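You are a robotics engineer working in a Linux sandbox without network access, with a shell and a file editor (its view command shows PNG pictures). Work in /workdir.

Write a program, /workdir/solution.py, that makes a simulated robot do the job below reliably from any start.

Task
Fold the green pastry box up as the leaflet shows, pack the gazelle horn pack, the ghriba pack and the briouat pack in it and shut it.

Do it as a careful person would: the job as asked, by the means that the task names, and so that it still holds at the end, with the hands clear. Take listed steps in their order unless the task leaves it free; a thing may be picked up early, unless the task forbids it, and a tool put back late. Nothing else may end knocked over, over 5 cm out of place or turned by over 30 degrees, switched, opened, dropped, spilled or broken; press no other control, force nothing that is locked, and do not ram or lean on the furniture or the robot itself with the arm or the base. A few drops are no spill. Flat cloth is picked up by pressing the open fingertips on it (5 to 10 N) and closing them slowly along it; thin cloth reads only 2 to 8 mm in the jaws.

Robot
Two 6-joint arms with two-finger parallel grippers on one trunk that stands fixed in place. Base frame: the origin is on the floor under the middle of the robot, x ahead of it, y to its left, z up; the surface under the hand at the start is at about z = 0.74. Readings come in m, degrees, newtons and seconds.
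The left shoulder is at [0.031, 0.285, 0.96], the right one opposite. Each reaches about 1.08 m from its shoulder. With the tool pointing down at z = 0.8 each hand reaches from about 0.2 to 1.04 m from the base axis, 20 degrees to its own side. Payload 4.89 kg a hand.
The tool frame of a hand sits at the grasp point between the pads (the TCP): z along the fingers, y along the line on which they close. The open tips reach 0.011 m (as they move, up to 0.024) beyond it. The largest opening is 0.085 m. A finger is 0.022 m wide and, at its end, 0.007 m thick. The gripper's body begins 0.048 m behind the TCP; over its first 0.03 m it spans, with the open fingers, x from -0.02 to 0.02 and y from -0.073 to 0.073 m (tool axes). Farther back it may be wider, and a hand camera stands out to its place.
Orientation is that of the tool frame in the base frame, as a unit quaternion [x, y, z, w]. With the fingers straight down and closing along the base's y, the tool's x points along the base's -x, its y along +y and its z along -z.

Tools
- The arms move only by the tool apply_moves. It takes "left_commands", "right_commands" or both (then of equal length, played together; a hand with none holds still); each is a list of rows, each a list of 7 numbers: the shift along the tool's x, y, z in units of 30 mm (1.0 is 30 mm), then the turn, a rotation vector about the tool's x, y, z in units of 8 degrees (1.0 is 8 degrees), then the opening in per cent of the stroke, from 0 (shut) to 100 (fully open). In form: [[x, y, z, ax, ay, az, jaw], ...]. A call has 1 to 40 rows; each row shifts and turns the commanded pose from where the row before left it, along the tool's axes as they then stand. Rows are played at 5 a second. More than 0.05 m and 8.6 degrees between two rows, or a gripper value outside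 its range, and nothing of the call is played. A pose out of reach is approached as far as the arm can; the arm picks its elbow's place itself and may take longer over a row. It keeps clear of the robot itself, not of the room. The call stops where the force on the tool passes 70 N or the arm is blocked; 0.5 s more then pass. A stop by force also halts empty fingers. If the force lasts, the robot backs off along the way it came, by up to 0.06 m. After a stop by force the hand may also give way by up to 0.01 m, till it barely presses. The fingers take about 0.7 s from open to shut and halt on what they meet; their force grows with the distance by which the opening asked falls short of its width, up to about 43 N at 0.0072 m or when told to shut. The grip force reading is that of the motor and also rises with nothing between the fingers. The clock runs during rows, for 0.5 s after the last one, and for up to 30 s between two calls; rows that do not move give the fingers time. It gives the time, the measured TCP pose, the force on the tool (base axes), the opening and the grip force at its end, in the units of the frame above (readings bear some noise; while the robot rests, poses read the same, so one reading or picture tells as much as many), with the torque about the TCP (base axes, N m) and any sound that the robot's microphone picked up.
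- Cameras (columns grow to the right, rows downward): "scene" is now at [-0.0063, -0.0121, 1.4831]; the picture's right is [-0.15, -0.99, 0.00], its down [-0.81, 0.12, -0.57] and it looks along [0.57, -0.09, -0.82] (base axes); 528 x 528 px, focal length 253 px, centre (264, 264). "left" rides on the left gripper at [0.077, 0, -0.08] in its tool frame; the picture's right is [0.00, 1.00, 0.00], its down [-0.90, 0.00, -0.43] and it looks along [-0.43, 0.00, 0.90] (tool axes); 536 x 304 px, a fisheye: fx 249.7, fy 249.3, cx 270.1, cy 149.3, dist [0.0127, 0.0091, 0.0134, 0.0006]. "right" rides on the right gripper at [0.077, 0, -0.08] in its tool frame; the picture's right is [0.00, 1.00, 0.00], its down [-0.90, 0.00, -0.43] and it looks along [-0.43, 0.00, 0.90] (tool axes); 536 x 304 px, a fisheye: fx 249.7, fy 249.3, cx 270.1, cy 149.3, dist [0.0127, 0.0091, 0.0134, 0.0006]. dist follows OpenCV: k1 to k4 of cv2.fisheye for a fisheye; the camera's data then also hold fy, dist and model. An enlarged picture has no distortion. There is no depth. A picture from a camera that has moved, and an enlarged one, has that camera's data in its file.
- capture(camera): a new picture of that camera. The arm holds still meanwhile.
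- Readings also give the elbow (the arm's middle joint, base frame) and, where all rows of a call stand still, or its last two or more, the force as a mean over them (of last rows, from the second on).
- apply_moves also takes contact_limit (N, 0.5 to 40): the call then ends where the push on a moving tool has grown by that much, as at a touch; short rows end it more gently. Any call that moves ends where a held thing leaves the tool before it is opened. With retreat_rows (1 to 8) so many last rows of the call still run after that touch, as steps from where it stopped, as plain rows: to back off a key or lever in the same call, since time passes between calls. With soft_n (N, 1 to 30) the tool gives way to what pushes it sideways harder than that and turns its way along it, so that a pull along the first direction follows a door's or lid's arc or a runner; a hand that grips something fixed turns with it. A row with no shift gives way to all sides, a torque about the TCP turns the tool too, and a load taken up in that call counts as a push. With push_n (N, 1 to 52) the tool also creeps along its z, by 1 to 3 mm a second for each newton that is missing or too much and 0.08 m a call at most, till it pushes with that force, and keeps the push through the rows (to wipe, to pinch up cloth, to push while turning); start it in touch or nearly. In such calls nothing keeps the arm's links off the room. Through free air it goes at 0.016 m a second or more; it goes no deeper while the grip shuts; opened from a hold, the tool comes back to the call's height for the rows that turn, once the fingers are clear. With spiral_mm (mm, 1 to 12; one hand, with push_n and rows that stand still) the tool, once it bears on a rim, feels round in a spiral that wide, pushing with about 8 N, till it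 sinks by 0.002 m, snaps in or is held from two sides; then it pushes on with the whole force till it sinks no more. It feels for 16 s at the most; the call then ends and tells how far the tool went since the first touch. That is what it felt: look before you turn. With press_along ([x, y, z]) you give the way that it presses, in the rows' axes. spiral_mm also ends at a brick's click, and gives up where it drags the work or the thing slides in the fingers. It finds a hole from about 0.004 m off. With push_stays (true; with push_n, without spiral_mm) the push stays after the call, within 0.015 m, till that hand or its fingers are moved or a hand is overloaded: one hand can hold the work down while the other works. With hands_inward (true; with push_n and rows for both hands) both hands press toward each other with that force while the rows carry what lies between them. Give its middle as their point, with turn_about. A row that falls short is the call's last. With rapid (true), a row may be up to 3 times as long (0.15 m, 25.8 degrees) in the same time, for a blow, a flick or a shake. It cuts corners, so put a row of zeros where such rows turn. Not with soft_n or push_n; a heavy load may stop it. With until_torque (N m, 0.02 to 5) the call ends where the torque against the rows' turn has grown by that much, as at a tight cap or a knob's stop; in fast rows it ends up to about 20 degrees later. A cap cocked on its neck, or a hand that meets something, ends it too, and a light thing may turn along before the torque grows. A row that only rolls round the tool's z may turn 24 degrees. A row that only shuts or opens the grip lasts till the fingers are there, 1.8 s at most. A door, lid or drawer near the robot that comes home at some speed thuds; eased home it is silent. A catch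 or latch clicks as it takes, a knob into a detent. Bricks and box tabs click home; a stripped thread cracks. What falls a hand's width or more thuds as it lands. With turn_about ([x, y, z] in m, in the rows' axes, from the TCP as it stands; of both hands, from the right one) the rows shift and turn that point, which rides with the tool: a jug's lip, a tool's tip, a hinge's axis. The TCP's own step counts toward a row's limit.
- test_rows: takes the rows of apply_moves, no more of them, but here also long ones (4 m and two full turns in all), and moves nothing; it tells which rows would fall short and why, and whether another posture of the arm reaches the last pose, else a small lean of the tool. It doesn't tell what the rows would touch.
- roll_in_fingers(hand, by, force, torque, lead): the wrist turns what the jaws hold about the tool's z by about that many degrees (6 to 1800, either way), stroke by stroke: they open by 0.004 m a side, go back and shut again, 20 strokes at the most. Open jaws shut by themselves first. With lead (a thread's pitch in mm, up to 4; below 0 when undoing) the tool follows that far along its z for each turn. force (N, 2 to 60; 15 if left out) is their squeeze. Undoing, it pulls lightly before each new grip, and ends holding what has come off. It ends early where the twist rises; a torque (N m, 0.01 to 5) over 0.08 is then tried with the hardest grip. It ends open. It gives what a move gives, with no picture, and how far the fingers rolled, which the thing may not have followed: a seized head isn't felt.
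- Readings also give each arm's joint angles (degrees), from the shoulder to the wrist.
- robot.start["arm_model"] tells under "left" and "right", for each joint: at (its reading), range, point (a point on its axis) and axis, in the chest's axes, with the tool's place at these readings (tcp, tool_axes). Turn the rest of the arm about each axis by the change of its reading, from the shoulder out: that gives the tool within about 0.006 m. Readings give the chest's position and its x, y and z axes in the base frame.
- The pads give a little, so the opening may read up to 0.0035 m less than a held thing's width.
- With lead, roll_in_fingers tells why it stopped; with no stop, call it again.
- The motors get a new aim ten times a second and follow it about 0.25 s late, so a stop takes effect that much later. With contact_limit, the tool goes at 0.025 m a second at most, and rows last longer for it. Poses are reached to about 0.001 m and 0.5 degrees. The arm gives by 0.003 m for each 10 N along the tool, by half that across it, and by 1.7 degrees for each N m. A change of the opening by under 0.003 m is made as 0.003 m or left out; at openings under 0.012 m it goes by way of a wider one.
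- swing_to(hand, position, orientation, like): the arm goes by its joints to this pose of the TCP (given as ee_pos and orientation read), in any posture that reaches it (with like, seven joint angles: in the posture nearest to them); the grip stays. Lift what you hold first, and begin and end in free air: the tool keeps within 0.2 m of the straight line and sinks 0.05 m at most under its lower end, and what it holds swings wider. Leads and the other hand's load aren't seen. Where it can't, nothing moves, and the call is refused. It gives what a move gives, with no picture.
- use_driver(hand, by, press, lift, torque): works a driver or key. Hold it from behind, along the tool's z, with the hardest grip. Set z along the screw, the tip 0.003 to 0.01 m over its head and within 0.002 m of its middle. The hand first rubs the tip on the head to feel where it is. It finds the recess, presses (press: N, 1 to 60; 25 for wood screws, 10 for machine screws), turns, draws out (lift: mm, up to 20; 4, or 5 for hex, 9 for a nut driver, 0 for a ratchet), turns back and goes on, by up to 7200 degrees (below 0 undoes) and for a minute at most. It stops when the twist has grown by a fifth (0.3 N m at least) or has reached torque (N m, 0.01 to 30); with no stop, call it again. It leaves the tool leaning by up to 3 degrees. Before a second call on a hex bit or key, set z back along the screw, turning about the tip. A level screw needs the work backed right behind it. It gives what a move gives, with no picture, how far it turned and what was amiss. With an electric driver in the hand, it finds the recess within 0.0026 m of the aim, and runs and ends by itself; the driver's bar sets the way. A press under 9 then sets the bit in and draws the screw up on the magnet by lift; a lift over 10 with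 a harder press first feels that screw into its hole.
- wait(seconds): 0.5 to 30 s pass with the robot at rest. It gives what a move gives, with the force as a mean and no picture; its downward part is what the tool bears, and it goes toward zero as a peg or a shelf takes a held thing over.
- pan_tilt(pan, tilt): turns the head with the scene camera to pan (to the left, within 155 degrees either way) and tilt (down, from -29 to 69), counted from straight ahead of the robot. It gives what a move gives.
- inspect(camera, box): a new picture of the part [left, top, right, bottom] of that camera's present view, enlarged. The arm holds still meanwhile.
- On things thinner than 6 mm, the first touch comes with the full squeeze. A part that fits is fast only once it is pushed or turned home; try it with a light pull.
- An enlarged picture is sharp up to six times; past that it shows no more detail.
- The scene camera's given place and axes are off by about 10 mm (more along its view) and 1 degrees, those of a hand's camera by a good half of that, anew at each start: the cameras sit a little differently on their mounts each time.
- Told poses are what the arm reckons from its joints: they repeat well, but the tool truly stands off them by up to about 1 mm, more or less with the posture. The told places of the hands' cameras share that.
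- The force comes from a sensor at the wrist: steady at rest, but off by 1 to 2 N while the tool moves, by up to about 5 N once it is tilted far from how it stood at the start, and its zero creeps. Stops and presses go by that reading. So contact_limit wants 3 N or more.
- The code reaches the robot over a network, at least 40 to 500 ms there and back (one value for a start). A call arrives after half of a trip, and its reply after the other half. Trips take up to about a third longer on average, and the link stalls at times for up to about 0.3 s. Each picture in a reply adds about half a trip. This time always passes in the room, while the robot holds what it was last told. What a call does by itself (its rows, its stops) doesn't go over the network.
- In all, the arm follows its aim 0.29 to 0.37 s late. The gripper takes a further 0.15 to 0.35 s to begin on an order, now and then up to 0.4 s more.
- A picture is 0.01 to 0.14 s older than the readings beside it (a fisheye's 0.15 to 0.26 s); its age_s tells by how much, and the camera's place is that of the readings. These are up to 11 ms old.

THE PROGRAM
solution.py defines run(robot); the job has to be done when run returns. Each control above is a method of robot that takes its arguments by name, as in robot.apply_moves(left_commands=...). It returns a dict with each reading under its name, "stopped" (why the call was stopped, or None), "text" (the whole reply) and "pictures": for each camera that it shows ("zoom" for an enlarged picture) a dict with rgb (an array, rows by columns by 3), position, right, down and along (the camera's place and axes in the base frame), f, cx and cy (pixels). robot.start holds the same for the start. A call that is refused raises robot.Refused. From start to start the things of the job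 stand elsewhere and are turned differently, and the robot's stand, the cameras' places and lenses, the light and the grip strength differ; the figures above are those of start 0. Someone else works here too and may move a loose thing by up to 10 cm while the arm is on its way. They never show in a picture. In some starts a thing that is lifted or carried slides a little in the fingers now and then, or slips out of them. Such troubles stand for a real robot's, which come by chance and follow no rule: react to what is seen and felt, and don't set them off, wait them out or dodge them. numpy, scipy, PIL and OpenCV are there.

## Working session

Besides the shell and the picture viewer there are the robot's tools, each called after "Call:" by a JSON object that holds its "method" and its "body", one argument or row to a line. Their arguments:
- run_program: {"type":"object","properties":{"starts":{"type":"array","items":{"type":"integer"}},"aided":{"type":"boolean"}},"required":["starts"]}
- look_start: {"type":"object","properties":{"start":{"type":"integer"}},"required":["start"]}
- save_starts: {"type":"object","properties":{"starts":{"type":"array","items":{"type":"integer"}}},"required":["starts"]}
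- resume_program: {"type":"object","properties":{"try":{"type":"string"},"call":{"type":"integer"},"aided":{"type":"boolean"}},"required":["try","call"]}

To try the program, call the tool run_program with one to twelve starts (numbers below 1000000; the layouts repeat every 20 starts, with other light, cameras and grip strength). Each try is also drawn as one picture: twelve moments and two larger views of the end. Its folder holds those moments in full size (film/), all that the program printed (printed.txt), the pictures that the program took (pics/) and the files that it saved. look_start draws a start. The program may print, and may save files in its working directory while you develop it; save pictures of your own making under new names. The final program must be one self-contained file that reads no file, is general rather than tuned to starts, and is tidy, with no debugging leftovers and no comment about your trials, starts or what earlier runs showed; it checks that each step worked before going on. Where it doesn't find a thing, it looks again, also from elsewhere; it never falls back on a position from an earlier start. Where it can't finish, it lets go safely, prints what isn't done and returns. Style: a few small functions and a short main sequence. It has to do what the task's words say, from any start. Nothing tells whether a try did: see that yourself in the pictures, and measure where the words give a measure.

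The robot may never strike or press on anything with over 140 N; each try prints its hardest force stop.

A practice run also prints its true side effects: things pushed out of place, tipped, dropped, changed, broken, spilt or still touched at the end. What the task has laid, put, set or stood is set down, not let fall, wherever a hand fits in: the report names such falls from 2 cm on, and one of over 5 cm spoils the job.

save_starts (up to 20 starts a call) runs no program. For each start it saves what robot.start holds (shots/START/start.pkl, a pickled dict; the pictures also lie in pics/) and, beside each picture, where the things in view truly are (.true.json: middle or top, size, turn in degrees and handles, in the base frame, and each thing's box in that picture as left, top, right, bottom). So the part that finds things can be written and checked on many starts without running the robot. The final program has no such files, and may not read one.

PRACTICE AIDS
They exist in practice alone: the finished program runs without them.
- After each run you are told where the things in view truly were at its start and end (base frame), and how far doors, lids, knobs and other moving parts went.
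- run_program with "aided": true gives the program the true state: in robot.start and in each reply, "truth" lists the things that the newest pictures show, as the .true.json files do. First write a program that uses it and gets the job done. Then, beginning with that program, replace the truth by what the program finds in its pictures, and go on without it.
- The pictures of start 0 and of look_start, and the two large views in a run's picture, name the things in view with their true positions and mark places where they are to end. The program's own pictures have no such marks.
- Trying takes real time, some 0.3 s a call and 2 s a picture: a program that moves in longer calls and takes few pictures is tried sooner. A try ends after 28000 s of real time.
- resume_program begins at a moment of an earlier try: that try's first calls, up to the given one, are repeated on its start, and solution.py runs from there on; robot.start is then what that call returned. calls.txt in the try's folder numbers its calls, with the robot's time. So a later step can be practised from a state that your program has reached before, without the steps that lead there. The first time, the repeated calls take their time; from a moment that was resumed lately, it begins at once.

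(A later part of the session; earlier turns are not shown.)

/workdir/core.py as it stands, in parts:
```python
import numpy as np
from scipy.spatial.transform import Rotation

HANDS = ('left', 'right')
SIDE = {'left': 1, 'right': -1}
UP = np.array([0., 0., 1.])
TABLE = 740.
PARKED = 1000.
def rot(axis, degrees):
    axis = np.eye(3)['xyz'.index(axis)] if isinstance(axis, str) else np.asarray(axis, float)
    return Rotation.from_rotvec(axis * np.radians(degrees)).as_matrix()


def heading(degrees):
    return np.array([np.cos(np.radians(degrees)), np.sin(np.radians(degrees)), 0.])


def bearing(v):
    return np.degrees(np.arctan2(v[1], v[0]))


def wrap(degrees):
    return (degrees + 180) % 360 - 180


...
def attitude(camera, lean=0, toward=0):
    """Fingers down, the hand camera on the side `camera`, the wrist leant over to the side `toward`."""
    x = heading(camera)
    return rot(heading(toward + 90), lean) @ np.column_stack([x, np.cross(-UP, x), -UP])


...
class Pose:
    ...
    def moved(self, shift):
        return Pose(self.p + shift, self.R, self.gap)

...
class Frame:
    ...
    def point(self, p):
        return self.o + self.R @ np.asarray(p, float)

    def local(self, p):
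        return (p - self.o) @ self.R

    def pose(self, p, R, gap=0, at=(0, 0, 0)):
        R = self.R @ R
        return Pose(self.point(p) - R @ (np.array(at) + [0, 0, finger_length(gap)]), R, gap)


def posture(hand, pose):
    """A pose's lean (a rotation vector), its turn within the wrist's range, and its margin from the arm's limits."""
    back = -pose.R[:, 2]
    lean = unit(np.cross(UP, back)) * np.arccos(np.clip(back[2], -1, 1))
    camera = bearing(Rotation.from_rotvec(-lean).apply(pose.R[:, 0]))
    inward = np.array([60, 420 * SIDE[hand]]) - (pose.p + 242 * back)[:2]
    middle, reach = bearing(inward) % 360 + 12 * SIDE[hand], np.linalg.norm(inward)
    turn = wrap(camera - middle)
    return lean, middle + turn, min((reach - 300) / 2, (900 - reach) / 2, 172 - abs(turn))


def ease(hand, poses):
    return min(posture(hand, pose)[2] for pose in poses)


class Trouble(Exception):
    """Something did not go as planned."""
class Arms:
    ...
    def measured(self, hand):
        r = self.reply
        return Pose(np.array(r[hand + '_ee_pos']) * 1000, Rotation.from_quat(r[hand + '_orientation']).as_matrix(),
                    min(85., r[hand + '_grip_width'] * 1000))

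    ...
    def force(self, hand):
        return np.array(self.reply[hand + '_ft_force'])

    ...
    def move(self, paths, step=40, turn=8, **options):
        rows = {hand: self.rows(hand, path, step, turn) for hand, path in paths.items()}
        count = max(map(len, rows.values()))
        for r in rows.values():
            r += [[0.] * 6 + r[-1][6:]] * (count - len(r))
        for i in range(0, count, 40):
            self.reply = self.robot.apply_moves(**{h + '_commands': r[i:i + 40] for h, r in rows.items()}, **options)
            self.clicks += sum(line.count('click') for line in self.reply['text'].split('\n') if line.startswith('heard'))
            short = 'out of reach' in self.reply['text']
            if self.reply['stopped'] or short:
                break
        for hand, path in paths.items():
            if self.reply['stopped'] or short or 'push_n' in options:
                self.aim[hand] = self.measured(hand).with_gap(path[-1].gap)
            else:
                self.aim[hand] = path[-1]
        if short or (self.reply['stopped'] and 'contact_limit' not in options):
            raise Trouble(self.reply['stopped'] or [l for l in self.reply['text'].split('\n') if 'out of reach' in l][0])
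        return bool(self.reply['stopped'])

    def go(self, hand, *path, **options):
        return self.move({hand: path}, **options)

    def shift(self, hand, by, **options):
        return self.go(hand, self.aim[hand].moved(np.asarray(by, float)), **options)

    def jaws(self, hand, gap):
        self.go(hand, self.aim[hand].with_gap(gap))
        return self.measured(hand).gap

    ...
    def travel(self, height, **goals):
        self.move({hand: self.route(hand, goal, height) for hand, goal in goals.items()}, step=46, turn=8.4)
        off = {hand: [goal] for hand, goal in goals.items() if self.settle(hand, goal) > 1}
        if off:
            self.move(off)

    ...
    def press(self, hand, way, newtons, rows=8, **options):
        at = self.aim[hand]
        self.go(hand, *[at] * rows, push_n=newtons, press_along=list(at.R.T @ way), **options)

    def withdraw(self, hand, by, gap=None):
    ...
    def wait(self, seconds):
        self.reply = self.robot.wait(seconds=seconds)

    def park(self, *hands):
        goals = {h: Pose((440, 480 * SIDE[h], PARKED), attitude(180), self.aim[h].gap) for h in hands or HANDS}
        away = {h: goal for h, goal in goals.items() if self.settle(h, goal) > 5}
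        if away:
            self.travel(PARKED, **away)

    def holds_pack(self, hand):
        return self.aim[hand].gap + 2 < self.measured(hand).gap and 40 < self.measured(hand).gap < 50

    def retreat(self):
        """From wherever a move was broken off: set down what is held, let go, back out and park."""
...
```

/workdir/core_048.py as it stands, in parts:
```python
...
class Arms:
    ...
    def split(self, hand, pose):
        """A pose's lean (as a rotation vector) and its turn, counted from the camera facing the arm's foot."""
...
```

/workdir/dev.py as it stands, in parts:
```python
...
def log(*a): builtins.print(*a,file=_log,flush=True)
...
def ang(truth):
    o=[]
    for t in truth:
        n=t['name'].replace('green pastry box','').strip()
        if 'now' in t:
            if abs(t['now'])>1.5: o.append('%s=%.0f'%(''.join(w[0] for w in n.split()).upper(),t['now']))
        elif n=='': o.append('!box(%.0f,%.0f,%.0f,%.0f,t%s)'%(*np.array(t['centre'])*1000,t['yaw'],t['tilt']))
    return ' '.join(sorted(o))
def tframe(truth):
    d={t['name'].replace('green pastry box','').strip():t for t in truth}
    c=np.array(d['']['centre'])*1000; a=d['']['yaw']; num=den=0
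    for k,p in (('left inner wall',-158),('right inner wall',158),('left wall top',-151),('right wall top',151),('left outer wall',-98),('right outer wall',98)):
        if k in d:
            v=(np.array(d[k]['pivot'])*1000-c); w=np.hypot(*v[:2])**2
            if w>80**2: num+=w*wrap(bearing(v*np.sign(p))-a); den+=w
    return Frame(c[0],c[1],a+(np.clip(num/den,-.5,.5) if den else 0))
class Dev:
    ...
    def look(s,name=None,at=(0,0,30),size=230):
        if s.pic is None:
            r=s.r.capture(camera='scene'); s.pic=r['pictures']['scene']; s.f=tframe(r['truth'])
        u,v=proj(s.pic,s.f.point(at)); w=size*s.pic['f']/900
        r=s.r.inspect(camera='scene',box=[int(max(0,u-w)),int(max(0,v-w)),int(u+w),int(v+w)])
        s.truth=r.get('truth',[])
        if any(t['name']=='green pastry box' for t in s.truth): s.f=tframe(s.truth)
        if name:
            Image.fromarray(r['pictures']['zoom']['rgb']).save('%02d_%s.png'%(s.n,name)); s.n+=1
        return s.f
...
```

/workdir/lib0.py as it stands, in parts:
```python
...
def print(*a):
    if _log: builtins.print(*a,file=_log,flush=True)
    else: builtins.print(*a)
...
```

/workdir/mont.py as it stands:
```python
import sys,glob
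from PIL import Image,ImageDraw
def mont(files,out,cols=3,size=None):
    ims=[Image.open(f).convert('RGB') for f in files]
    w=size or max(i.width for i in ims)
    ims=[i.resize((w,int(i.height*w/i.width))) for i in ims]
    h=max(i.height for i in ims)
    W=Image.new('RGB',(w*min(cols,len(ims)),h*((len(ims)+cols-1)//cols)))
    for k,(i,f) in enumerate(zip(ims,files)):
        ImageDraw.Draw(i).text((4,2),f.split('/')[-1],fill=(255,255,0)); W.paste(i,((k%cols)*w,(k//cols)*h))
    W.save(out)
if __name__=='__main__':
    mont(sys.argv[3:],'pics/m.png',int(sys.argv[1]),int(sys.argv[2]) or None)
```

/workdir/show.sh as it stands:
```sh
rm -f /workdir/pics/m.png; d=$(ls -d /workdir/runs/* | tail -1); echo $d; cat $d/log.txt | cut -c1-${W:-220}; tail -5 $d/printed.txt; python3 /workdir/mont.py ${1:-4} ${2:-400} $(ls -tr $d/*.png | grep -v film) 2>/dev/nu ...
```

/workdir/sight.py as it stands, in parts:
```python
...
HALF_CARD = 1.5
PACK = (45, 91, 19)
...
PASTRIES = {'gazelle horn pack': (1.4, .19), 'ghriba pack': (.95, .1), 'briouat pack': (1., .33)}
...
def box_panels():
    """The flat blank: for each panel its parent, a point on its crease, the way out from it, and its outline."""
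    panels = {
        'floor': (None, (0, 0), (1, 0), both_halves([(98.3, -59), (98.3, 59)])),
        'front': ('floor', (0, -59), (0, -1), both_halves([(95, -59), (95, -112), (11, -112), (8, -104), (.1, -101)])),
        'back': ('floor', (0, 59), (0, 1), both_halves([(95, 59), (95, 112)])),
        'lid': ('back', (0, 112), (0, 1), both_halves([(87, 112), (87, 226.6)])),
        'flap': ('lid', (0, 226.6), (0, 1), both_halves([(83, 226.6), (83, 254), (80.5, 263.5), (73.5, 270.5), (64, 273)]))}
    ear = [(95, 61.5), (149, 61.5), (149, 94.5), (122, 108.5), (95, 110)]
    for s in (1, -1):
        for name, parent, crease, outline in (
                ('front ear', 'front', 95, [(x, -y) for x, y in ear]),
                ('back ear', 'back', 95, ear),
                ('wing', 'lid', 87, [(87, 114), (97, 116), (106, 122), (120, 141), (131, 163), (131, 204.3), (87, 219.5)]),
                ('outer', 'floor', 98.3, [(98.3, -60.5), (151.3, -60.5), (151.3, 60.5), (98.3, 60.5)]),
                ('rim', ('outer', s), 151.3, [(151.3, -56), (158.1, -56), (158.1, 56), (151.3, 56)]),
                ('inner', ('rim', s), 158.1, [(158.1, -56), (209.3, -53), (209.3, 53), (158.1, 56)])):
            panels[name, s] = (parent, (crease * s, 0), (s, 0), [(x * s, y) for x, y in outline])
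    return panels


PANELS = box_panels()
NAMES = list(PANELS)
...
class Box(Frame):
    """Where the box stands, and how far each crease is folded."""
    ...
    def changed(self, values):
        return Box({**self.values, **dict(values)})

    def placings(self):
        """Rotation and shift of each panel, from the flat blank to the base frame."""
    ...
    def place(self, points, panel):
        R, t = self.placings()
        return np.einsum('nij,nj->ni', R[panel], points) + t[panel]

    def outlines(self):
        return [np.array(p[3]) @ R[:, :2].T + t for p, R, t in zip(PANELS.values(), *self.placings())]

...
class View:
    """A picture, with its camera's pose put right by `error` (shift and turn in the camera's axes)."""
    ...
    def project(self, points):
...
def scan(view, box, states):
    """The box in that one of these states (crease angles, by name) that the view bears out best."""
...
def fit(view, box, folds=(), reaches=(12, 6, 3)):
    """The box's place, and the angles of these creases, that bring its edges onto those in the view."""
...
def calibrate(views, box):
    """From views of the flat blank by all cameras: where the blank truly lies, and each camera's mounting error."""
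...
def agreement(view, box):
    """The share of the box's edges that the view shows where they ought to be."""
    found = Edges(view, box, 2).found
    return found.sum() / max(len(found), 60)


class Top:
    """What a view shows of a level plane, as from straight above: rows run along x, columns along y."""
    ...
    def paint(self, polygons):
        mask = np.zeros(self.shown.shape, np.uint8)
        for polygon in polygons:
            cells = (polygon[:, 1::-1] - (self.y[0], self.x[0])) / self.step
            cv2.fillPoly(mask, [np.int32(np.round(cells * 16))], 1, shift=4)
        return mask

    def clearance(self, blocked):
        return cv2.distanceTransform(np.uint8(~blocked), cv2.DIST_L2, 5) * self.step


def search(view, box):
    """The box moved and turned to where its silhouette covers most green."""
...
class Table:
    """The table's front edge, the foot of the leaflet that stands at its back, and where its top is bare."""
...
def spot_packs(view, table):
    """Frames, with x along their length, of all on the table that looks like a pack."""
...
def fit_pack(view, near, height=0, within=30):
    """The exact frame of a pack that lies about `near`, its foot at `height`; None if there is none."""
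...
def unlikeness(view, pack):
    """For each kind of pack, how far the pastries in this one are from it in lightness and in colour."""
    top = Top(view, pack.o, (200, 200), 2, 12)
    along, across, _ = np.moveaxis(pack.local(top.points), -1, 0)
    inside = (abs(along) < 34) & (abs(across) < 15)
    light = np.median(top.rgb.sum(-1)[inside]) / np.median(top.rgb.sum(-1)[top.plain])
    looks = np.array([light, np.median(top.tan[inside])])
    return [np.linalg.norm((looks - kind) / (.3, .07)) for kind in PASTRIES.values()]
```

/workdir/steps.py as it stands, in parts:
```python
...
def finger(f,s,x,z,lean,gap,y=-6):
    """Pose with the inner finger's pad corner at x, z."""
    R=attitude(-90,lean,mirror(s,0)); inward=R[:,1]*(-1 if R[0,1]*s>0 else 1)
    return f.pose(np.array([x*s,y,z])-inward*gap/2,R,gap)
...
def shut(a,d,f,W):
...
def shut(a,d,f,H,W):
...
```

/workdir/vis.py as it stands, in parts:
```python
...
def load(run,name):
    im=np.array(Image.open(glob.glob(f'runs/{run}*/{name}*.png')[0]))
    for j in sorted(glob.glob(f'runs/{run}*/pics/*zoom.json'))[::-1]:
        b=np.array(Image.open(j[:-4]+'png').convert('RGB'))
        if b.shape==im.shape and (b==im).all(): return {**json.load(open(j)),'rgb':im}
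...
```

```bash
cd /workdir; python3 - <<'E'
c=open('core.py').read()
c=c.replace("""    middle, reach = bearing(inward) % 360 + 12 * SIDE[hand], np.linalg.norm(inward)
""","""    reach = np.linalg.norm(inward)
    middle = bearing(inward) % 360 + SIDE[hand] * np.degrees(np.arcsin(min(138 / reach, 1)))
""").replace("172 - abs(turn)","175 - abs(turn)")
open('core.py','w').write(c)
E
cat > job.py <<'E'
from sight import *
from scipy.optimize import linear_sum_assignment

SLOTS = dict(zip(PASTRIES, (43, -43, 0)))
PACK_GRIP = attitude(0, 15, 0)
FINGER_SIDE = (-11, 0, 0)


class Unfinished(Exception):
    """A step of the job could not be done."""


def states_of(fold):
    """The states that a crease may be found in, with those that go along with it."""
    if fold == 'lid':
        return [{'lid': lid, 'flap': flap} for lid in range(0, 91, 6) for flap in (40, 60, 88)]
    if fold[0] == 'outer':
        chains = [(a, 0, 0) for a in range(0, 56, 6)] + [(45, 25, 8), (50, 50, 20), (50, 50, 62), (65, 70, 80), (90, 88, 91)]
        return [dict(zip([fold, ('rim', fold[1]), ('inner', fold[1])], chain)) for chain in chains]
    return [{fold: angle} for angle in range(-20 if 'ear' in fold[0] else 0, 111, 4)]


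class Job:
    """The robot, and what it knows of the table, the box and the packs."""

    def __init__(self, robot):
        self.robot, self.arms = robot, Arms(robot)
        self.errors = dict.fromkeys(('scene', *HANDS), np.zeros(6))
        self.box = Box({'x': 600, 'y': 0, 'yaw': 0})
        self.scene = self.table = None
        self.stations, self.packed = [], []

    def view(self, camera):
        return View(self.robot.capture(camera=camera)['pictures'][camera], self.errors[camera])

    def overlook(self, pan=0):
        self.robot.pan_tilt(pan=pan, tilt=56)
        self.arms.wait(1)
        self.scene = self.view('scene')

    def zoom(self, points, margin=14):
        pixels = self.scene.project(np.vstack(points))
        centre, half = (pixels.max(0) + pixels.min(0)) / 2, max(np.ptp(pixels, axis=0).max() / 2 + margin, 44)
        part = np.clip(np.r_[centre - half, centre + half], 0, len(self.scene.rgb))
        return View(self.robot.inspect(camera='scene', box=[int(v) for v in part])['pictures']['zoom'], self.errors['scene'])

    def measure(self, box, folds):
        """The box as it is seen about where it is expected, with these creases read anew; None if it isn't there."""
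        view = self.zoom([p for fold in folds for state in states_of(fold) for p in box.changed(state).outlines()] + box.outlines())
        for _ in range(2):
            box = fit(view, box)
            for fold in folds:
                box = scan(view, box, states_of(fold))
            box = fit(view, box, [name for name in NAMES[1:] if abs(box[name]) > 3], (6, 3))
            if agreement(view, box) > .85:
                break
        return box if agreement(view, box) > .7 else None

    def look(self, *folds):
        """Measure the box anew; if it is not where it was, search the table for it, from other angles if need be."""
        box = self.scene and self.measure(self.box, folds)
        for pan in (0, 15, -15):
            if box is None:
                self.overlook(pan)
                box = self.measure(search(self.scene, self.box), folds)
        if box is None:
            raise Unfinished('the box cannot be made out')
        self.box = box

    def check_box(self):
        """With a hand over the box: it must still stand where it was measured."""
        view = self.zoom(self.box.outlines())
        seen = fit(view, self.box, reaches=(10, 4))
        if np.linalg.norm(seen.o - self.box.o) > 4 or abs(seen.yaw - self.box.yaw) > 2 or agreement(view, seen) < .4:
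            raise Trouble('the box has moved')

    def approach(self, hand, pose, height):
        self.arms.travel(TABLE + height, **{hand: pose})
        self.check_box()

    def loose_packs(self):
        """The frames, by kind, of the packs that lie on the table."""
        kinds = [kind for kind in PASTRIES if kind not in self.packed]
        for pan in (0, 15, -15):
            self.overlook(pan)
            packs, costs = [], []
            for near in spot_packs(self.scene, self.table):
                view = self.zoom([near.o])
                pack = fit_pack(view, near)
                if pack and not self.in_box(pack) and all(np.linalg.norm(pack.o - other.o) > 40 for other in packs):
                    packs.append(pack)
                    costs.append([unlikeness(view, pack)[kind] for kind in kinds])
            if len(packs) >= len(kinds):
                break
        return {kinds[j]: packs[i] for i, j in zip(*linear_sum_assignment(np.reshape(costs, (-1, len(kinds)))))}

    def in_box(self, pack):
        return self.box['outer', 1] > 80 and np.all(abs(self.box.local(pack.o)[:2]) < 100)

    def count_packed(self):
        """How many packs' worth of the box's floor is covered."""
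        top = Top(self.zoom(self.box.outlines()), self.box.o, (400, 400), 2, 16)
        x, y, _ = np.moveaxis(self.box.local(top.points), -1, 0)
        return np.mean(top.green[(abs(x) < 85) & (abs(y - 10) < 22)] < .06) * 170 / PACK[0]

    def step(self, what, done, action, *folds, tries=5):
        """Repeat the action, with the box at its station, till the pictures show that it is done."""
        for attempt in range(tries):
            if done():
                return
            try:
                if self.stations and not stands_at(self.box, self.stations[0]):
                    carry_box(self)
                action(attempt)
                self.arms.park()
            except (Trouble, self.robot.Refused) as trouble:
                print(f'{what}: {trouble}')
                self.arms.retreat()
            self.look(*folds)
        if not done():
            raise Unfinished(what)

    def fold(self, what, fold, least, action, *args):
        self.step(what, lambda: self.box[fold] >= least, lambda attempt: action(self, attempt, *args), fold)


def survey(job):
    """Find the blank, set the three cameras right on it, and measure the table."""
    job.arms.park()
    for _ in range(4):
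        job.look()
        views = [('scene', job.zoom(job.box.outlines()))]
        for hand in HANDS:
            for camera in np.array([70, 225]) * SIDE[hand]:
                over = job.box.point((0, 70, 220)) + 40 * heading(camera)
                job.arms.travel(over[2], **{hand: Pose(over, attitude(camera), 85)})
                job.arms.wait(.5)
                views.append((hand, job.view(hand)))
            job.arms.park(hand)
        box, errors = calibrate(views, job.box)
        if min(agreement(view, box) for _, view in views) > .6:
            job.box, job.errors = box, errors
            job.overlook()
            job.table = Table(job.scene)
            job.look()
            return
    raise Unfinished('the cameras do not agree on the blank')


def stations_on(table):
    """Where the box is worked on: side-on for its back wall, then with its front to the robot."""
    return [Frame(min(max(610, table.edge + 175), table.foot - 235), -80, 0),
            Frame(max(min(580, table.foot - 260), table.edge + 110), 0, -90)]


def stands_at(box, station):
    return np.linalg.norm(box.o - station.o) < 30 and abs(wrap(box.yaw - station.yaw)) < 8


def way_to(box, station, table):
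    """The box's places on its way to a station, drawn back wherever it would come near the leaflet."""
    turn, way = wrap(station.yaw - box.yaw), []
    count = int(max(abs(turn) / 5, np.linalg.norm(station.o - box.o) / 15)) + 1
    for i in range(1, count + 1):
        x, y, _ = box.o + (station.o - box.o) * i / count
        there = box.changed({'x': x, 'y': y, 'yaw': box.yaw + turn * i / count})
        excess = np.vstack(there.outlines())[:, 0].max() - (table.foot - 10)
        way.append(there.changed({'x': x - np.clip(excess, 0, 30 * i)}))
    return way


def rectangle(frame, x0, x1, y0, y1):
    return np.array([frame.point((x, y, 0)) for x, y in ((x0, y0), (x1, y0), (x1, y1), (x0, y1))])


def room_needed(job):
    """For each place on the table, its distance from what the box and the hands are going to sweep."""
    box = job.box
    areas = [rectangle(box, -30, 90, -185, 0), rectangle(job.stations[-1], -290, 290, -150, 150)]
    if len(job.stations) > 1:
        areas.append(rectangle(job.stations[0], -85, 5, 0, 460))
    for station in job.stations:
        way = way_to(box, station, job.table)
        areas += [outline for there in way for outline in there.outlines()]
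        box = way[-1].changed({'front': 90, 'back': 90})
    return job.table.top.clearance(job.table.top.paint(areas) > 0)


def make_room(job):
    """Move aside the packs that lie in the way."""
    places, room = job.table.top.points, room_needed(job)
    for _ in range(6):
        packs = list(job.loose_packs().values())
        in_way = [p for p in packs if room[np.all(abs(p.local(places)[..., :2]) < (48, 25), -1)].min() < 8]
        if not in_way:
            return
        pack = in_way[0]
        free = (room > 65) & (job.table.top.clearance(~job.table.bare) > 60)
        free &= np.hypot(places[..., 0] - 60, abs(places[..., 1]) - 420) > 390
        for other in packs:
            free &= (np.linalg.norm(places - other.o, axis=-1) > 125) | (other is pack)
        if not free.any():
            return
        spot = min(places[free], key=lambda p: np.linalg.norm(p - pack.o))
        try:
            hand, pack = pick_up(job, pack)
            goal = Frame(*spot[:2], max(range(90, 271, 10), key=lambda yaw: ease(hand, [grip_on(Frame(*spot[:2], yaw), 9)])))
            job.arms.travel(0, **{hand: grip_on(goal, 36)})
            set_down(job.arms, hand, goal, 9, 68)
            job.arms.withdraw(hand, 50 * UP)
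            job.arms.park(hand)
        except Trouble as trouble:
            print(f'moving a pack aside: {trouble}')
            job.arms.retreat()


def grip_on(pack, height, gap=39):
    return pack.pose((0, 0, height), PACK_GRIP, gap)


def pick_up(job, pack):
    """Take a pack by its long sides and lift it a little; gives the hand, and the pack's frame as it is held."""
    arms = job.arms
    options = [(hand, Frame(*pack.o[:2], pack.yaw + turn)) for hand in HANDS for turn in (0, 180)]
    hand, pack = max(options, key=lambda o: min(ease(o[0], [grip_on(o[1], 9)]), 60) + o[1].o[1] * SIDE[o[0]] / 8)
    arms.travel(TABLE + 130, **{hand: grip_on(pack, 70, 85)})
    arms.wait(.5)
    pack = fit_pack(job.view(hand), pack)
    if pack is None:
        raise Trouble('the pack has moved')
    arms.go(hand, grip_on(pack, 32, 70))
    if arms.go(hand, grip_on(pack, 9, 70), step=5, contact_limit=8):
        raise Trouble('the fingers came down on something')
    arms.jaws(hand, 39)
    if not arms.holds_pack(hand):
        raise Trouble('the fingers missed the pack')
    arms.go(hand, grip_on(pack, 36), step=15)
    return hand, pack


def set_down(arms, hand, place, height, gap):
    arms.go(hand, grip_on(place, height), step=5, contact_limit=6)
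    arms.jaws(hand, gap)


def hold(job, hand, point, attitude_, newtons, gap, height=140):
    """Press the card onto the table with this hand."""
    job.approach(hand, job.box.pose((*point, 17), attitude_, gap), height)
    job.arms.press(hand, -UP, newtons, 11)
    if job.arms.force(hand)[2] < newtons / 2:
        raise Trouble('the holding hand found no hold')


def let_go(arms, hand):
    arms.withdraw(hand, 30 * (UP - arms.aim[hand].R[:, 2]))


def behind(box, hinge, out, into, radius, angle, R):
    """Shut fingers behind a panel that has turned by `angle` from the way `out` toward the way `into`."""
    (c, s, _), out, into = heading(angle), np.asarray(out, float), np.asarray(into, float)
    along, face = out * c + into * s, into * c - out * s
    return box.pose(hinge + radius * along - (HALF_CARD + 11 * abs(face @ R[:, 0]) + 6.5 * abs(face @ R[:, 1])) * face, R)


def span(start, end, step=8):
    return np.linspace(start, end, int(abs(end - start) / step) + 2)


def mirrored(s, degrees):
    return degrees if s > 0 else 180 - degrees


def prise_front(arms, hand, box, x, newtons):
    """Lift the front wall's cut edge off the table by friction; tells whether it stayed on the finger."""
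    out = -box.R[:, 1]
    arms.travel(TABLE + 90, **{hand: box.pose((x, -118, 6), attitude(-90), 0, FINGER_SIDE)})
    arms.shift(hand, -7 * UP, step=8)
    arms.press(hand, -out, newtons, 12)
    start = arms.aim[hand]
    arms.go(hand, *[start.moved((53 * s + HALF_CARD) * UP - (55 - 53 * c) * out) for c, s, _ in map(heading, (13, 26, 39, 52))], step=45)
    stayed = arms.force(hand) @ out > 4
    arms.withdraw(hand, 31 * out)
    return stayed


def raise_front(job, attempt):
    arms, box = job.arms, job.box
    holder, worker = HANDS if np.cos(np.radians(box.yaw)) > 0 else HANDS[::-1]
    x = (28, -28, 45, -45)[attempt % 4]
    hold(job, holder, (x, 12), attitude(90, 28, 90), 42, 40)
    arms.shift(holder, -3 * box.R[:, 1])
    if box['front'] < 19 and not any(prise_front(arms, worker, box, x, newtons) for newtons in (18, 20, 22)):
        raise Trouble('the edge slid off the finger')
    peak = 151 + 2 * attempt

    def at(angle):
        radius = np.interp(angle, (60, 125, peak), (42, 47, 40))
        return behind(box, (x + np.sign(x) * 4, -59, HALF_CARD), (0, -1, 0), UP, radius, angle, attitude(-90, 30, -90))
    arms.travel(TABLE + 50, **{worker: at(28).moved(-32 * box.R[:, 1])})
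    arms.go(worker, *map(at, span(28, peak)), step=12)
    arms.wait(25)
    arms.go(worker, *map(at, span(peak, 70, 12)))
    arms.withdraw(worker, box.R @ (0, -25, 50))
    let_go(arms, holder)


def pinch_front(job, hand, x, R, height=22):
    """Take the upright front wall between the fingertips."""
    job.approach(hand, job.box.pose((x, -61, 68), R, 44), 130)
    job.arms.go(hand, job.box.pose((x, -61, height), R, 44), step=20)
    if job.arms.jaws(hand, 0) < 1:
        raise Trouble('the fingers missed the front wall')


def carry_box(job):
    """Take the box by its front wall and slide it to its station."""
    make_room(job)
    job.look()
    arms, way = job.arms, way_to(job.box, job.stations[0], job.table)

    def path(hand, x, camera):
        return [there.pose((x, -61, 24), attitude(camera)) for there in [job.box, *way]]
    options = [(hand, x, camera) for hand in HANDS for x, camera in ((45, 180), (-45, 0))]
    hand, x, camera = max(options, key=lambda option: ease(option[0], path(*option)))
    pinch_front(job, hand, x, attitude(camera))
    arms.go(hand, *path(hand, x, camera), step=30)
    job.box = way[-1]
    arms.shift(hand, -2 * UP)
    arms.jaws(hand, 45)
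    arms.withdraw(hand, 50 * UP)
    arms.park(hand)
    job.look()
    if not stands_at(job.box, job.stations[0]):
        raise Trouble('the box slid in the fingers')


def crease_back(job):
    """Hold the back wall down and lift the floor, so that wall and lid keep off the table afterwards."""
    arms, box = job.arms, job.box
    pinch_front(job, 'right', 45, attitude(180))
    hold(job, 'left', (0, 95), attitude(90, 35, 90), 25, 70)
    start, hinge, front, axis = arms.aim['right'], box.point((0, 59, HALF_CARD)), box.point((0, -59, HALF_CARD)), -box.R[:, 0]

    def at(angle):
        turn = rot(axis, .35 * angle)
        return Pose(hinge + rot(axis, angle) @ (front - hinge) + turn @ (start.p - front), turn @ start.R, 0)
    arms.go('right', *map(at, span(0, 50)), at(25))
    let_go(arms, 'left')
    arms.park('left')
    arms.go('right', *map(at, span(25, 0)))
    arms.jaws('right', 45)
    arms.withdraw('right', 50 * UP)


def raise_back(job, attempt):
    arms, box, peak = job.arms, job.box, 149 + 2 * attempt
    if box['back'] < 10:
        return crease_back(job)

    def at(radius, angle):
        R = attitude(90, np.interp(angle, (70, 130), (52, 28)), 90)
        return behind(box, (-40, 59, HALF_CARD), (0, 1, 0), UP, radius, angle, R)

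    def arc(radius, *angles):
        return [at(radius, t) for a, b in zip(angles, angles[1:]) for t in span(a, b)]
    hold(job, 'right', (-155, -15), attitude(180, 28, 180), 30, 50)
    arms.travel(TABLE + 90, left=at(185, 12).moved(45 * box.R[:, 1]))
    arms.go('left', *arc(185, 12, 80, 17), *arc(128, 17, 135, 55), step=30)
    arms.go('left', *arc(47, 50, 125), *map(at, np.linspace(47, 40, 5), np.linspace(125, peak, 5)), step=15)
    arms.wait(25)
    arms.go('left', *arc(45, peak, 65))
    arms.withdraw('left', box.R @ (0, 70, 50))
    let_go(arms, 'right')


def hands_for(s):
    """The hand that holds and the hand that works, for the box's right side (1) or its left side (-1)."""
    return HANDS[::s]


def sweep_in(job, hand, s, fold, hinge, radius, start, peak, height):
    """Fold an ear or a wing inward past the upright and hold it there, so that it springs back to square."""
    arms, box = job.arms, job.box
    parent = NAMES.index(PANELS[fold][0])
    R, t = (part[parent] for part in box.placings())
    hinge, into = box.local(R @ (*hinge, 0) + t), R[:, 2] @ box.R

    def at(angle):
        camera, lean, toward = (-105, 30, -5) if fold[0] == 'front ear' else (-80, 40, np.interp(angle, (30, 130), (10, -30)))
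        return behind(box, hinge, (s, 0, 0), into, radius, angle, attitude(mirrored(s, camera), lean, mirrored(s, toward)))
    arms.travel(TABLE + height, **{hand: at(start).moved(50 * s * box.R[:, 0])})
    arms.go(hand, *map(at, span(start, peak, 11)), step=15)
    arms.wait(15)
    arms.go(hand, *map(at, span(peak, 60, 18)), at(60).moved(box.R @ (45 * s, 0, 15)))


def fold_ears(job, attempt, s):
    holder, worker = hands_for(s)
    hold(job, holder, (-175 * s, 0), attitude(mirrored(s, 180), 20, mirrored(s, 180)), 30, 66)
    for ear, y in (('back ear', 73), ('front ear', -73)):
        if job.box[ear, s] < 75:
            sweep_in(job, worker, s, (ear, s), (95 * s, y), 38, -42, 148 + 3 * attempt, 120)
    let_go(job.arms, holder)


def crease_side(job, s):
    """Tip the box onto this side's outer wall, so that the wall keeps off the table afterwards."""
    arms, box, hand = job.arms, job.box, hands_for(s)[1]
    R = attitude(mirrored(s, 0), 20, mirrored(s, 180))
    job.approach(hand, box.pose((50 * s, -61, 68), R, 40), 130)
    arms.go(hand, box.pose((70 * s, -60, 16), R, 40), step=20)
    if arms.jaws(hand, 0) < 1:
        raise Trouble('the fingers missed the front wall')
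    start, hinge = arms.aim[hand], box.point((98.3 * s, 0, HALF_CARD))

    def at(angle):
        turn = rot(box.R[:, 1] * s, angle)
        return Pose(hinge + turn @ (start.p - hinge) + min(angle / 5, 4) * UP, turn @ start.R, 0)
    arms.go(hand, *map(at, span(0, 58)), *map(at, span(58, 0)))
    arms.jaws(hand, 40)
    arms.withdraw(hand, -60 * start.R[:, 2])


def roll_side(job, attempt, s):
    """Raise the outer wall, roll the inner wall over the ears, and press it down till its tabs click home."""
    arms, box, (holder, worker) = job.arms, job.box, hands_for(s)
    if box['outer', s] < 10:
        return crease_side(job, s)

    def inner_finger(x, z, lean, gap):
        R = attitude(-90, lean, mirrored(s, 0))
        return box.pose(np.array([x * s, 0, z]) + R[:, 1] * np.sign(R[0, 1] * s) * gap / 2, R, gap)

    def raising(angle):
        c, n, _ = heading(angle)
        return inner_finger(98.3 + 95 * c + 1.5 * n, 1.5 + 95 * n - 1.5 * c, np.interp(angle, (40, 90), (45, 35)), 0)

    def rolling(angle):
        (c, n, _), radius = heading(angle), np.interp(angle, (130, 180, 215, 240), (38, 28, 28, 48))
        x, z = 97 + radius * c + 3 * n, 55 + radius * n - 3 * c
        return inner_finger(x, z, np.interp(angle, (90, 170), (35, 0)), max(0, 108 - x) if angle > 110 else 0)
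    hold(job, holder, (-18 * s, -6), attitude(mirrored(s, 180), 30, mirrored(s, 180)), 25, 16)
    arms.travel(TABLE + 110, **{worker: raising(6).moved(45 * s * box.R[:, 0])})
    arms.go(worker, *map(raising, span(6, 90, 10)), *map(rolling, span(90, 220)), step=12)
    arms.wait(12)
    arms.go(worker, *map(rolling, span(220, 240, 6)), inner_finger(73, 9, 0, 36), step=12)
    astride = box.pose((94 * s, 0, 8), attitude(-90), 18)
    with contextlib.suppress(Trouble):
        arms.go(worker, astride, step=5)
    for gap in (0, 12, 20):
        with contextlib.suppress(Trouble):
            arms.jaws(worker, gap)
    arms.shift(worker, 77 * UP, step=15)
    arms.jaws(worker, 0)
    arms.shift(worker, -22 * UP)
    arms.press(worker, -UP, 18, 12)
    arms.wait(8)
    arms.withdraw(worker, 40 * UP)
    let_go(arms, holder)


def on_lid(box, x, y):
    """A point of the lid's plane, given as on the flat blank, in the box's frame."""
    return box.local(box.place(np.array([[x, y, 0.]]), [NAMES.index('lid')])[0])


def fold_wing(job, attempt, s):
    arms, box, (holder, worker) = job.arms, job.box, hands_for(s)
    R = attitude(mirrored(s, 180), 15, mirrored(s, 180))
    job.approach(holder, box.pose(on_lid(box, -25 * s, 284), R, 50), 270)
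    arms.go(holder, box.pose(on_lid(box, -10 * s, 211), R, 50))
    if arms.jaws(holder, 0) < 1:
        raise Trouble('the fingers missed the lid')
    sweep_in(job, worker, s, ('wing', s), (87 * s, 181), 30, -30, 155 + 3 * attempt, 160)
    arms.jaws(holder, 45)
    arms.withdraw(holder, -75 * arms.aim[holder].R[:, 2])


def fold_flap(job, attempt):
    arms, box, peak = job.arms, job.box, 76
    hold(job, 'left', (-15, -24), attitude(200, 24, 225), 22, 0, 160)
    crease = on_lid(box, 40, 226.6)

    def at(angle, radius=7, gap=0):
        R = attitude(0, angle, -90)
        return box.pose(crease - radius * R[:, 2], R, gap)
    start = max(box['flap'], 0)
    arms.travel(PARKED, right=at(start, 60, 45))
    arms.go('right', at(start, 7, 45))
    if arms.jaws('right', 0) < 1:
        raise Trouble('the fingers missed the flap')
    arms.go('right', *map(at, span(start, peak)))
    arms.wait(12)
    arms.go('right', *map(at, span(peak, 40)))
    arms.jaws('right', 30)
    arms.go('right', at(40, 70, 30))
    arms.park('right')
    let_go(arms, 'left')


def in_box(box, x, y=4):
    """The frame of a pack that lies across the box."""
    return Frame(*box.point((x, y, 0))[:2], box.yaw - 90)


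def spread_packs(job, hand):
    """Push the two outer packs apart, so that the third fits between them with the fingers."""
    arms, middle = job.arms, in_box(job.box, 0)
    job.approach(hand, grip_on(in_box(job.box, 0, -20), 75, 0), 130)
    arms.go(hand, grip_on(middle, 40, 0), step=20)
    if not arms.go(hand, grip_on(middle, 11, 0), step=5, contact_limit=5):
        arms.go(hand, *[grip_on(middle, 11, gap) for gap in (15, 25, 31, 37)])
        arms.jaws(hand, 25)
    arms.go(hand, grip_on(middle, 40, 25), grip_on(in_box(job.box, 0, -20), 80, 25), step=20)
    arms.park(hand)


def pack_in(job, kind):
    arms, box, x = job.arms, job.box, SLOTS[kind]
    if x == 0:
        spread_packs(job, 'right')
    pack = job.loose_packs().get(kind)
    if pack is None:
        raise Trouble('it is not to be seen')
    hand, pack = pick_up(job, pack)
    beside = np.copysign(250, box.local(pack.o)[0])
    arms.travel(0, **{hand: grip_on(in_box(box, beside, -40), 36)})
    job.check_box()
    arms.go(hand, *[grip_on(in_box(box, *p), 75) for p in ((beside * .75, -65), (x, -65), (x, 4))], step=25)
    arms.go(hand, grip_on(in_box(box, x), 40), step=20)
    set_down(arms, hand, in_box(box, x), 12.5 if x else 18.5, 50)
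    arms.go(hand, grip_on(in_box(box, x), 40, 50), grip_on(in_box(box, x, -20), 90, 50), step=20)


def leaning(degrees):
    """In the box's frame, the way up, leant over toward the front."""
    return rot('x', degrees) @ UP


def shut_lid(job, attempt):
    """Cradle the flap's crease between the fingers, swing the lid down with the flap tucked in, and press it home."""
    arms, box = job.arms, job.box
    lid, flap = max(box['lid'], 0), box['flap']

    def corner(fold):
        return np.array([0, 59, 54.5]) + 114.6 * leaning(fold)

    def over_lid(fold):
        return corner(fold) - 24 * leaning(fold) + HALF_CARD * leaning(fold - 90)

    def over_flap(fold, tuck, radius=28):
        return corner(fold) + radius * leaning(fold + tuck) + HALF_CARD * leaning(fold + tuck - 90)

    def by_finger(tip, which, lean, gap):
        return box.pose(tip - which * gap / 2 * leaning(90 + lean), attitude(0, lean, -90), gap)

    def tucking(tuck, gap=60):
        tip = over_flap(lid + np.interp(tuck, (flap, flap + 28), (0, 4)), tuck, np.interp(tuck, (60, 105), (34, 28)))
        return by_finger(tip, 1, lid - 28, gap)

    def cradling(fold):
        between = over_flap(fold, np.interp(fold, (35, 60), (104, 112))) - over_lid(fold)
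        return by_finger(over_lid(fold), -1, np.degrees(np.arctan2(-between[2], -between[1])), np.linalg.norm(between))

    def backstop(x, y):
        return box.pose((x, y, 30), attitude(180, 25, 90))
    if lid < 68:
        job.approach('right', tucking(flap - 3).moved(30 * UP), 280)
        arms.go('right', *map(tucking, span(flap - 3, 105)), *[tucking(105, gap) for gap in (52, 44, 38)],
                *map(cradling, span(lid + 4, max(lid + 4, 40), 5)), step=10)
        arms.travel(TABLE + 60, left=backstop(-230, 110))
        arms.go('left', backstop(0, 110))
        arms.go('left', backstop(0, 69), step=10)
        arms.go('right', *map(cradling, span(max(lid + 4, 40), 71, 3)), step=10)
        arms.go('right', *[by_finger(over_lid(71), -1, 32, cradling(71).gap + more) for more in (5, 12, 20, 30)])
    else:
        job.approach('right', by_finger(over_lid(60), -1, 32, 65), 200)
    gap = arms.aim['right'].gap
    arms.go('right', *[by_finger(over_lid(fold), -1, lean, gap) for fold, lean in zip(np.linspace(71, 88, 6), np.linspace(32, 8, 6))], step=5)
    arms.press('right', -UP, 8, 10)
    arms.wait(20)
    arms.withdraw('right', 60 * UP)
    if lid < 68:
        arms.go('left', backstop(0, 110).moved(30 * UP))


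SIDES = {1: 'right', -1: 'left'}


def fold_walls(job):
    job.stations = stations_on(job.table)
    make_room(job)
    stations, job.stations = job.stations, []
    job.look()
    job.fold('raising the front wall', 'front', 81, raise_front)
    job.stations = stations
    job.fold('raising the back wall', 'back', 80, raise_back)
    job.stations.pop(0)


def fold_sides(job):
    for s, side in SIDES.items():
        ears = ('back ear', s), ('front ear', s)
        job.step(f'folding in the {side} ears', lambda: min(job.box[ear] for ear in ears) >= 75,
                 lambda attempt: fold_ears(job, attempt, s), *ears)
    for s, side in SIDES.items():
        job.fold(f'rolling the {side} wall over', ('outer', s), 83, roll_side, s)


def fold_lid_edges(job):
    for s, side in SIDES.items():
        job.fold(f'folding the {side} wing', ('wing', s), 85, fold_wing, s)
    job.fold('folding the flap', 'flap', 25, fold_flap)


def fill(job):
    for kind in SLOTS:
        job.step(f'packing the {kind}', lambda: job.count_packed() > len(job.packed) + .5, lambda _: pack_in(job, kind))
        job.packed.append(kind)


def close(job):
    job.fold('shutting the lid', 'lid', 86, shut_lid)


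def run(robot):
    job = Job(robot)
    stages = [survey, fold_walls, fold_sides, fold_lid_edges, fill, close]
    try:
        while stages:
            stages[0](job)
            stages.pop(0)
        print('The box is folded, packed and shut.')
    except (Unfinished, Trouble, robot.Refused) as reason:
        print(f'Stopped: {reason}. Not done:', ', '.join(stage.__name__.replace('_', ' ') for stage in stages))
        with contextlib.suppress(Trouble, robot.Refused):
            job.arms.retreat()
E
python3 - <<'E'
s=open('/workdir/sight.py').read()
s=s.replace("return [np.linalg.norm((looks - kind) / (.3, .07)) for kind in PASTRIES.values()]","return {kind: np.linalg.norm((looks - usual) / (.3, .07)) for kind, usual in PASTRIES.items()}")
open('/workdir/sight.py','w').write(s)
c=open('/workdir/core.py').read()
c=c.replace("import numpy as np\n","import contextlib\n\nimport numpy as np\n",1)
open('/workdir/core.py','w').write(c)
E
cat > harness.py <<'E'
"""Dev wrapper: logs truth vs. vision, saves named pictures, pickles the state at each step for resumes."""
import os,sys,pickle,time,traceback,glob,builtins
import job as J, core
from dev import log,ang,tframe,np,Image
from job import *
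SHORT={'front':'FW','back':'BW','lid':'L','flap':'TF','front ear':'FE','back ear':'BE','wing':'LW','outer':'OW','rim':'WT','inner':'IW'}
def short(n): return SHORT[n] if isinstance(n,str) else 'RL'[n[1]<0]+SHORT[n[0]]
class Proxy:
    def __init__(s,r,n=0): s.r,s.n,s.truth,s.start,s.Refused,s.pic,s.t,s.T=r,n,[],r.start,r.Refused,None,0,{}
    def __getattr__(s,k):
        f=getattr(s.r,k)
        def call(**kw):
            s.n+=1; r=f(**kw); s.t=r.get('t',s.t)
            if r.get('pictures'): s.truth=r.get('truth',[]); s.pic=list(r['pictures'].values())[0]['rgb']
            if r.get('stopped') and 'contact_limit' not in kw: log('   STOP',s.n,r['stopped'][:110])
            h=[l for l in r.get('text','').split('\n') if l.startswith('heard')]
            if h and ('thud' in h[0] or 'crack' in h[0]): log('   ',s.n,h[0])
            return r
        return call
def tangles(T): return {''.join(w[0] for w in t['name'].replace('green pastry box','').split()).upper():t['now'] for t in T if 'now' in t}
def compare(job,folds=()):
    P=job.robot; b=job.box; o='(%.0f,%.0f,%.1f)'%(b['x'],b['y'],b['yaw']); A={}
    if any(t['name']=='green pastry box' for t in P.truth):
        f=tframe(P.truth); d=(b.o-f.o)@f.R; o+=' err %.1f %.1f %.1f'%(d[0],d[1],wrap(b.yaw-f.yaw)); A=tangles(P.truth)
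    for n in NAMES[1:]:
        t=A.get(short(n))
        if n in folds or (t is not None and abs(t-b[n])>4): o+=' %s=%.0f'%(short(n),b[n])+('' if t is None else '/%.0f'%t)
    return o
count=[0]
def snap(job,name):
    Image.fromarray(job.robot.pic).save('%02d_%s.png'%(count[0],name)); count[0]+=1
def install(VERBOSE=False):
    look,check,step,measure,loose,cnt=Job.look,Job.check_box,Job.step,Job.measure,Job.loose_packs,Job.count_packed
    def measure2(job,box,folds):
        r=measure(job,box,folds)
        if r is None: log('   measure failed',job.robot.n,ang(job.robot.truth)); snap(job,'lost')
        return r
    def look2(job,*folds):
        look(job,*folds)
        if folds or VERBOSE: log(' %d t%.0f'%(job.robot.n,job.robot.t),compare(job,folds)); snap(job,'_'.join(map(short,folds)))
    def check2(job):
        try: check(job)
        except Trouble: log('   check',job.robot.n,compare(job)); snap(job,'moved'); raise
    def step2(job,what,done,action,*folds,**k):
        def action2(attempt):
            return action(attempt)
        save(job,what); log(what,'@',job.robot.n); step(job,what,done,action,*folds,**k)
    def loose2(job):
        r=loose(job); log('   packs',*['%s(%.0f,%.0f)'%(k[:3],*p.o[:2]) for k,p in r.items()]); return r
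    def cnt2(job):
        r=cnt(job); T=job.robot.truth
        log('   count %.2f'%r,*['%s%s y%.0f t%s'%(t['name'][:3],job.box.local(np.array(t['centre'])*1000).round(),(t['yaw']-job.box.yaw+90)%180-90,t.get('tilt')) for t in T if t['name'].endswith('pack') and abs(job.box.local(np.array(t['centre'])*1000)[0])<100]); return r
    Job.look,Job.check_box,Job.step,Job.measure,Job.loose_packs,Job.count_packed=look2,check2,step2,measure2,loose2,cnt2
    J.print=lambda *a: (log('  >',*[str(x)[:150] for x in a]),builtins.print(*[str(x)[:100] for x in a]))
def save(job,what):
    pickle.dump({k:v for k,v in job.__dict__.items() if k not in('robot','arms')},open('state_%03d.pkl'%job.robot.n,'wb'))
def restore(robot,run,n):
    robot.start={**robot.start,**robot.wait(seconds=.5)}
    job=Job(Proxy(robot,n+1)); job.__dict__.update(pickle.load(open(glob.glob('/workdir/runs/%s*/state_%03d.pkl'%(run,n))[0],'rb'))); return job
def guard(fn):
    def run(robot):
        try: fn(robot)
        except Exception: log('\n'.join([l.strip()[-70:] for l in traceback.format_exc().split('\n') if l.startswith('  File')][-5:]+traceback.format_exc().split('\n')[-2:]))
    return run
def full(VERBOSE=False):
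    install(VERBOSE); return guard(lambda robot: J.run(Proxy(robot)))
E
cat > solution.py <<'E'
import sys; sys.path.insert(0,'/workdir')
import harness
run=harness.full(True)
E
python3 -c "import job"
```

```text
(no output)
```

Call:
{"method": "run_program", "body": {
  "starts": [18],
  "aided": true
}}

```text
start 18: the program ran to its end; ended at 129 s after 77 calls; force stops 1, the hardest at 70 N; side effects: none; picture: runs/049_start18/film.png
truly, at the start (base frame, m): green pastry box middle [0.596, -0.073, 0.741], turned -87.0 degrees; gazelle horn pack middle [0.672, -0.34, 0.749], turned -107.0 degrees; green pastry box inside top [0.599, -0.073, 0.743], turned -87.0 degrees; ghriba pack middle [0.608, 0.231, 0.749], turned -75.0 degrees; briouat pack middle [0.824, -0.28, 0.749], turned 44.0 degrees; green pastry box left inner wall middle [0.585, 0.111, 0.741], turned to 0.0 degrees (shut 90.0, open 0.0); green pastry box left wall top middle [0.587, 0.081, 0.741], turned to 0.0 degrees (shut 90.0, open 0.0); green pastry box left outer wall middle [0.588, 0.052, 0.741], turned to -0.0 degrees (shut 90.0, open 0.0); green pastry box left front ear middle [0.505, 0.043, 0.741], turned to -0.0 degrees (shut 90.0, open 0.0); green pastry box left back ear middle [0.673, 0.052, 0.741], turned to 0.0 degrees (shut 90.0, open 0.0); green pastry box right inner wall middle [0.606, -0.257, 0.741], turned to 0.0 degrees (shut 90.0, open 0.0); green pastry box right wall top middle [0.604, -0.228, 0.741], turned to 0.0 degrees (shut 90.0, open 0.0); green pastry box right back ear middle [0.686, -0.189, 0.741], turned to 0.0 degrees (shut 90.0, open 0.0); green pastry box right outer wall middle [0.603, -0.198, 0.741], turned to -0.0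 degrees (shut 90.0, open 0.0); green pastry box right lid wing middle [0.772, -0.17, 0.741], turned to 0.0 degrees (shut 90.0, open 0.0); green pastry box left lid wing middle [0.76, 0.043, 0.741], turned to 0.0 degrees (shut 90.0, open 0.0)
truly, at the end (base frame, m): green pastry box middle [0.602, -0.073, 0.741], turned -87.0 degrees; gazelle horn pack middle [0.672, -0.34, 0.749], turned -107.0 degrees; green pastry box inside top [0.606, -0.073, 0.743], turned -87.0 degrees; ghriba pack middle [0.657, 0.358, 0.749], turned -49.0 degrees; briouat pack middle [0.824, -0.28, 0.749], turned 44.0 degrees; green pastry box right inner wall middle [0.612, -0.257, 0.742], turned to -0.0 degrees (shut 90.0, open 0.0); green pastry box right front ear middle [0.524, -0.199, 0.742], turned to 0.0 degrees (shut 90.0, open 0.0); green pastry box right wall top middle [0.611, -0.228, 0.742], turned to -0.0 degrees (shut 90.0, open 0.0); green pastry box right outer wall middle [0.609, -0.198, 0.742], turned to 0.3 degrees (shut 90.0, open 0.0)
truly, parts that move: green pastry box left inner wall turns from 90 (shut) to 0 (open) degrees: 0 at the start, 0 to 0 on the way, 0 at the end; green pastry box left wall top turns from 90 (shut) to 0 (open) degrees: 0 at the start, 0 to 0 on the way, 0 at the end; green pastry box left outer wall turns from 90 (shut) to 0 (open) degrees: -0 at the start, -0 to 0.7 on the way, 0.7 at the end; green pastry box left front ear turns from 90 (shut) to 0 (open) degrees: -0 at the start, -0 to -0 on the way, 0 at the end; green pastry box left back ear turns from 90 (shut) to 0 (open) degrees: 0 at the start, 0 to 0 on the way, 0 at the end; green pastry box right inner wall turns from 90 (shut) to 0 (open) degrees: 0 at the start, 0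 to 0 on the way, -0 at the end; green pastry box right wall top turns from 90 (shut) to 0 (open) degrees: 0 at the start, 0 to 0 on the way, -0 at the end; green pastry box right back ear turns from 90 (shut) to 0 (open) degrees: 0 at the start, 0 to 0.3 on the way, 0.3 at the end
raising the front wall: stopped in row 3 (left hand): the force on the tool passed its limit at 70 N
Stopped: left hand out of reach, approached as far as the arm can: row 4 (row 4: joint 3 at its end  fold walls, fold sides, fold lid edges, fill, close
```

```bash
cd /workdir; ./show.sh 4 400; tail -22 runs/049*/calls.txt | cut -c1-250
```

```text
/workdir/runs/049_start18
   measure failed 5 !box(596,-73,741,-87,t0)
 9 t10 (609,-42,-86.8) err -30.2 14.7 0.3
 33 t55 (597,-72,-87.0) err -0.6 0.9 0.0
   packs ghr(611,231) gaz(673,-339) bri(824,-279)
   packs ghr(661,357) gaz(673,-339) bri(824,-279)
 60 t88 (597,-72,-87.0) err -0.7 0.9 0.1
raising the front wall @ 60
   STOP 70 stopped in row 3 (left hand): the force on the tool passed its limit at 70 N (the readings are from after the 
  > raising the front wall: stopped in row 3 (left hand): the force on the tool passed its limit at 70 N (the readings are from after the stop); the comma
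  > Stopped: left hand out of reach, approached as far as the arm can: row 4 (row 4: joint 3 at its end (1 is at the shoulder); short by 0.012 m and 0.0 d fold walls, fold sides, fold lid edges, fill, close
raising the front wall: stopped in row 3 (left hand): the force on the tool passed its limit at 70 N
Stopped: left hand out of reach, approached as far as the arm can: row 4 (row 4: joint 3 at its end  fold walls, fold sides, fold lid edges, fill, close
56 87.7 s capture
57 88.0 s inspect
58 88.3 s inspect
59 88.8 s inspect
60 89.2 s inspect
61 96.0 s apply_moves
62 97.1 s apply_moves
63 97.3 s inspect
64 100.5 s apply_moves
65 101.6 s apply_moves
66 106.0 s apply_moves
67 107.1 s apply_moves
68 108.2 s apply_moves
69 111.4 s apply_moves
70 112.6 s apply_moves
71 114.5 s apply_moves
72 116.2 s apply_moves
73 118.8 s apply_moves
74 120.5 s apply_moves
75 122.2 s apply_moves
76 128.3 s apply_moves
77 129.4 s apply_moves
```

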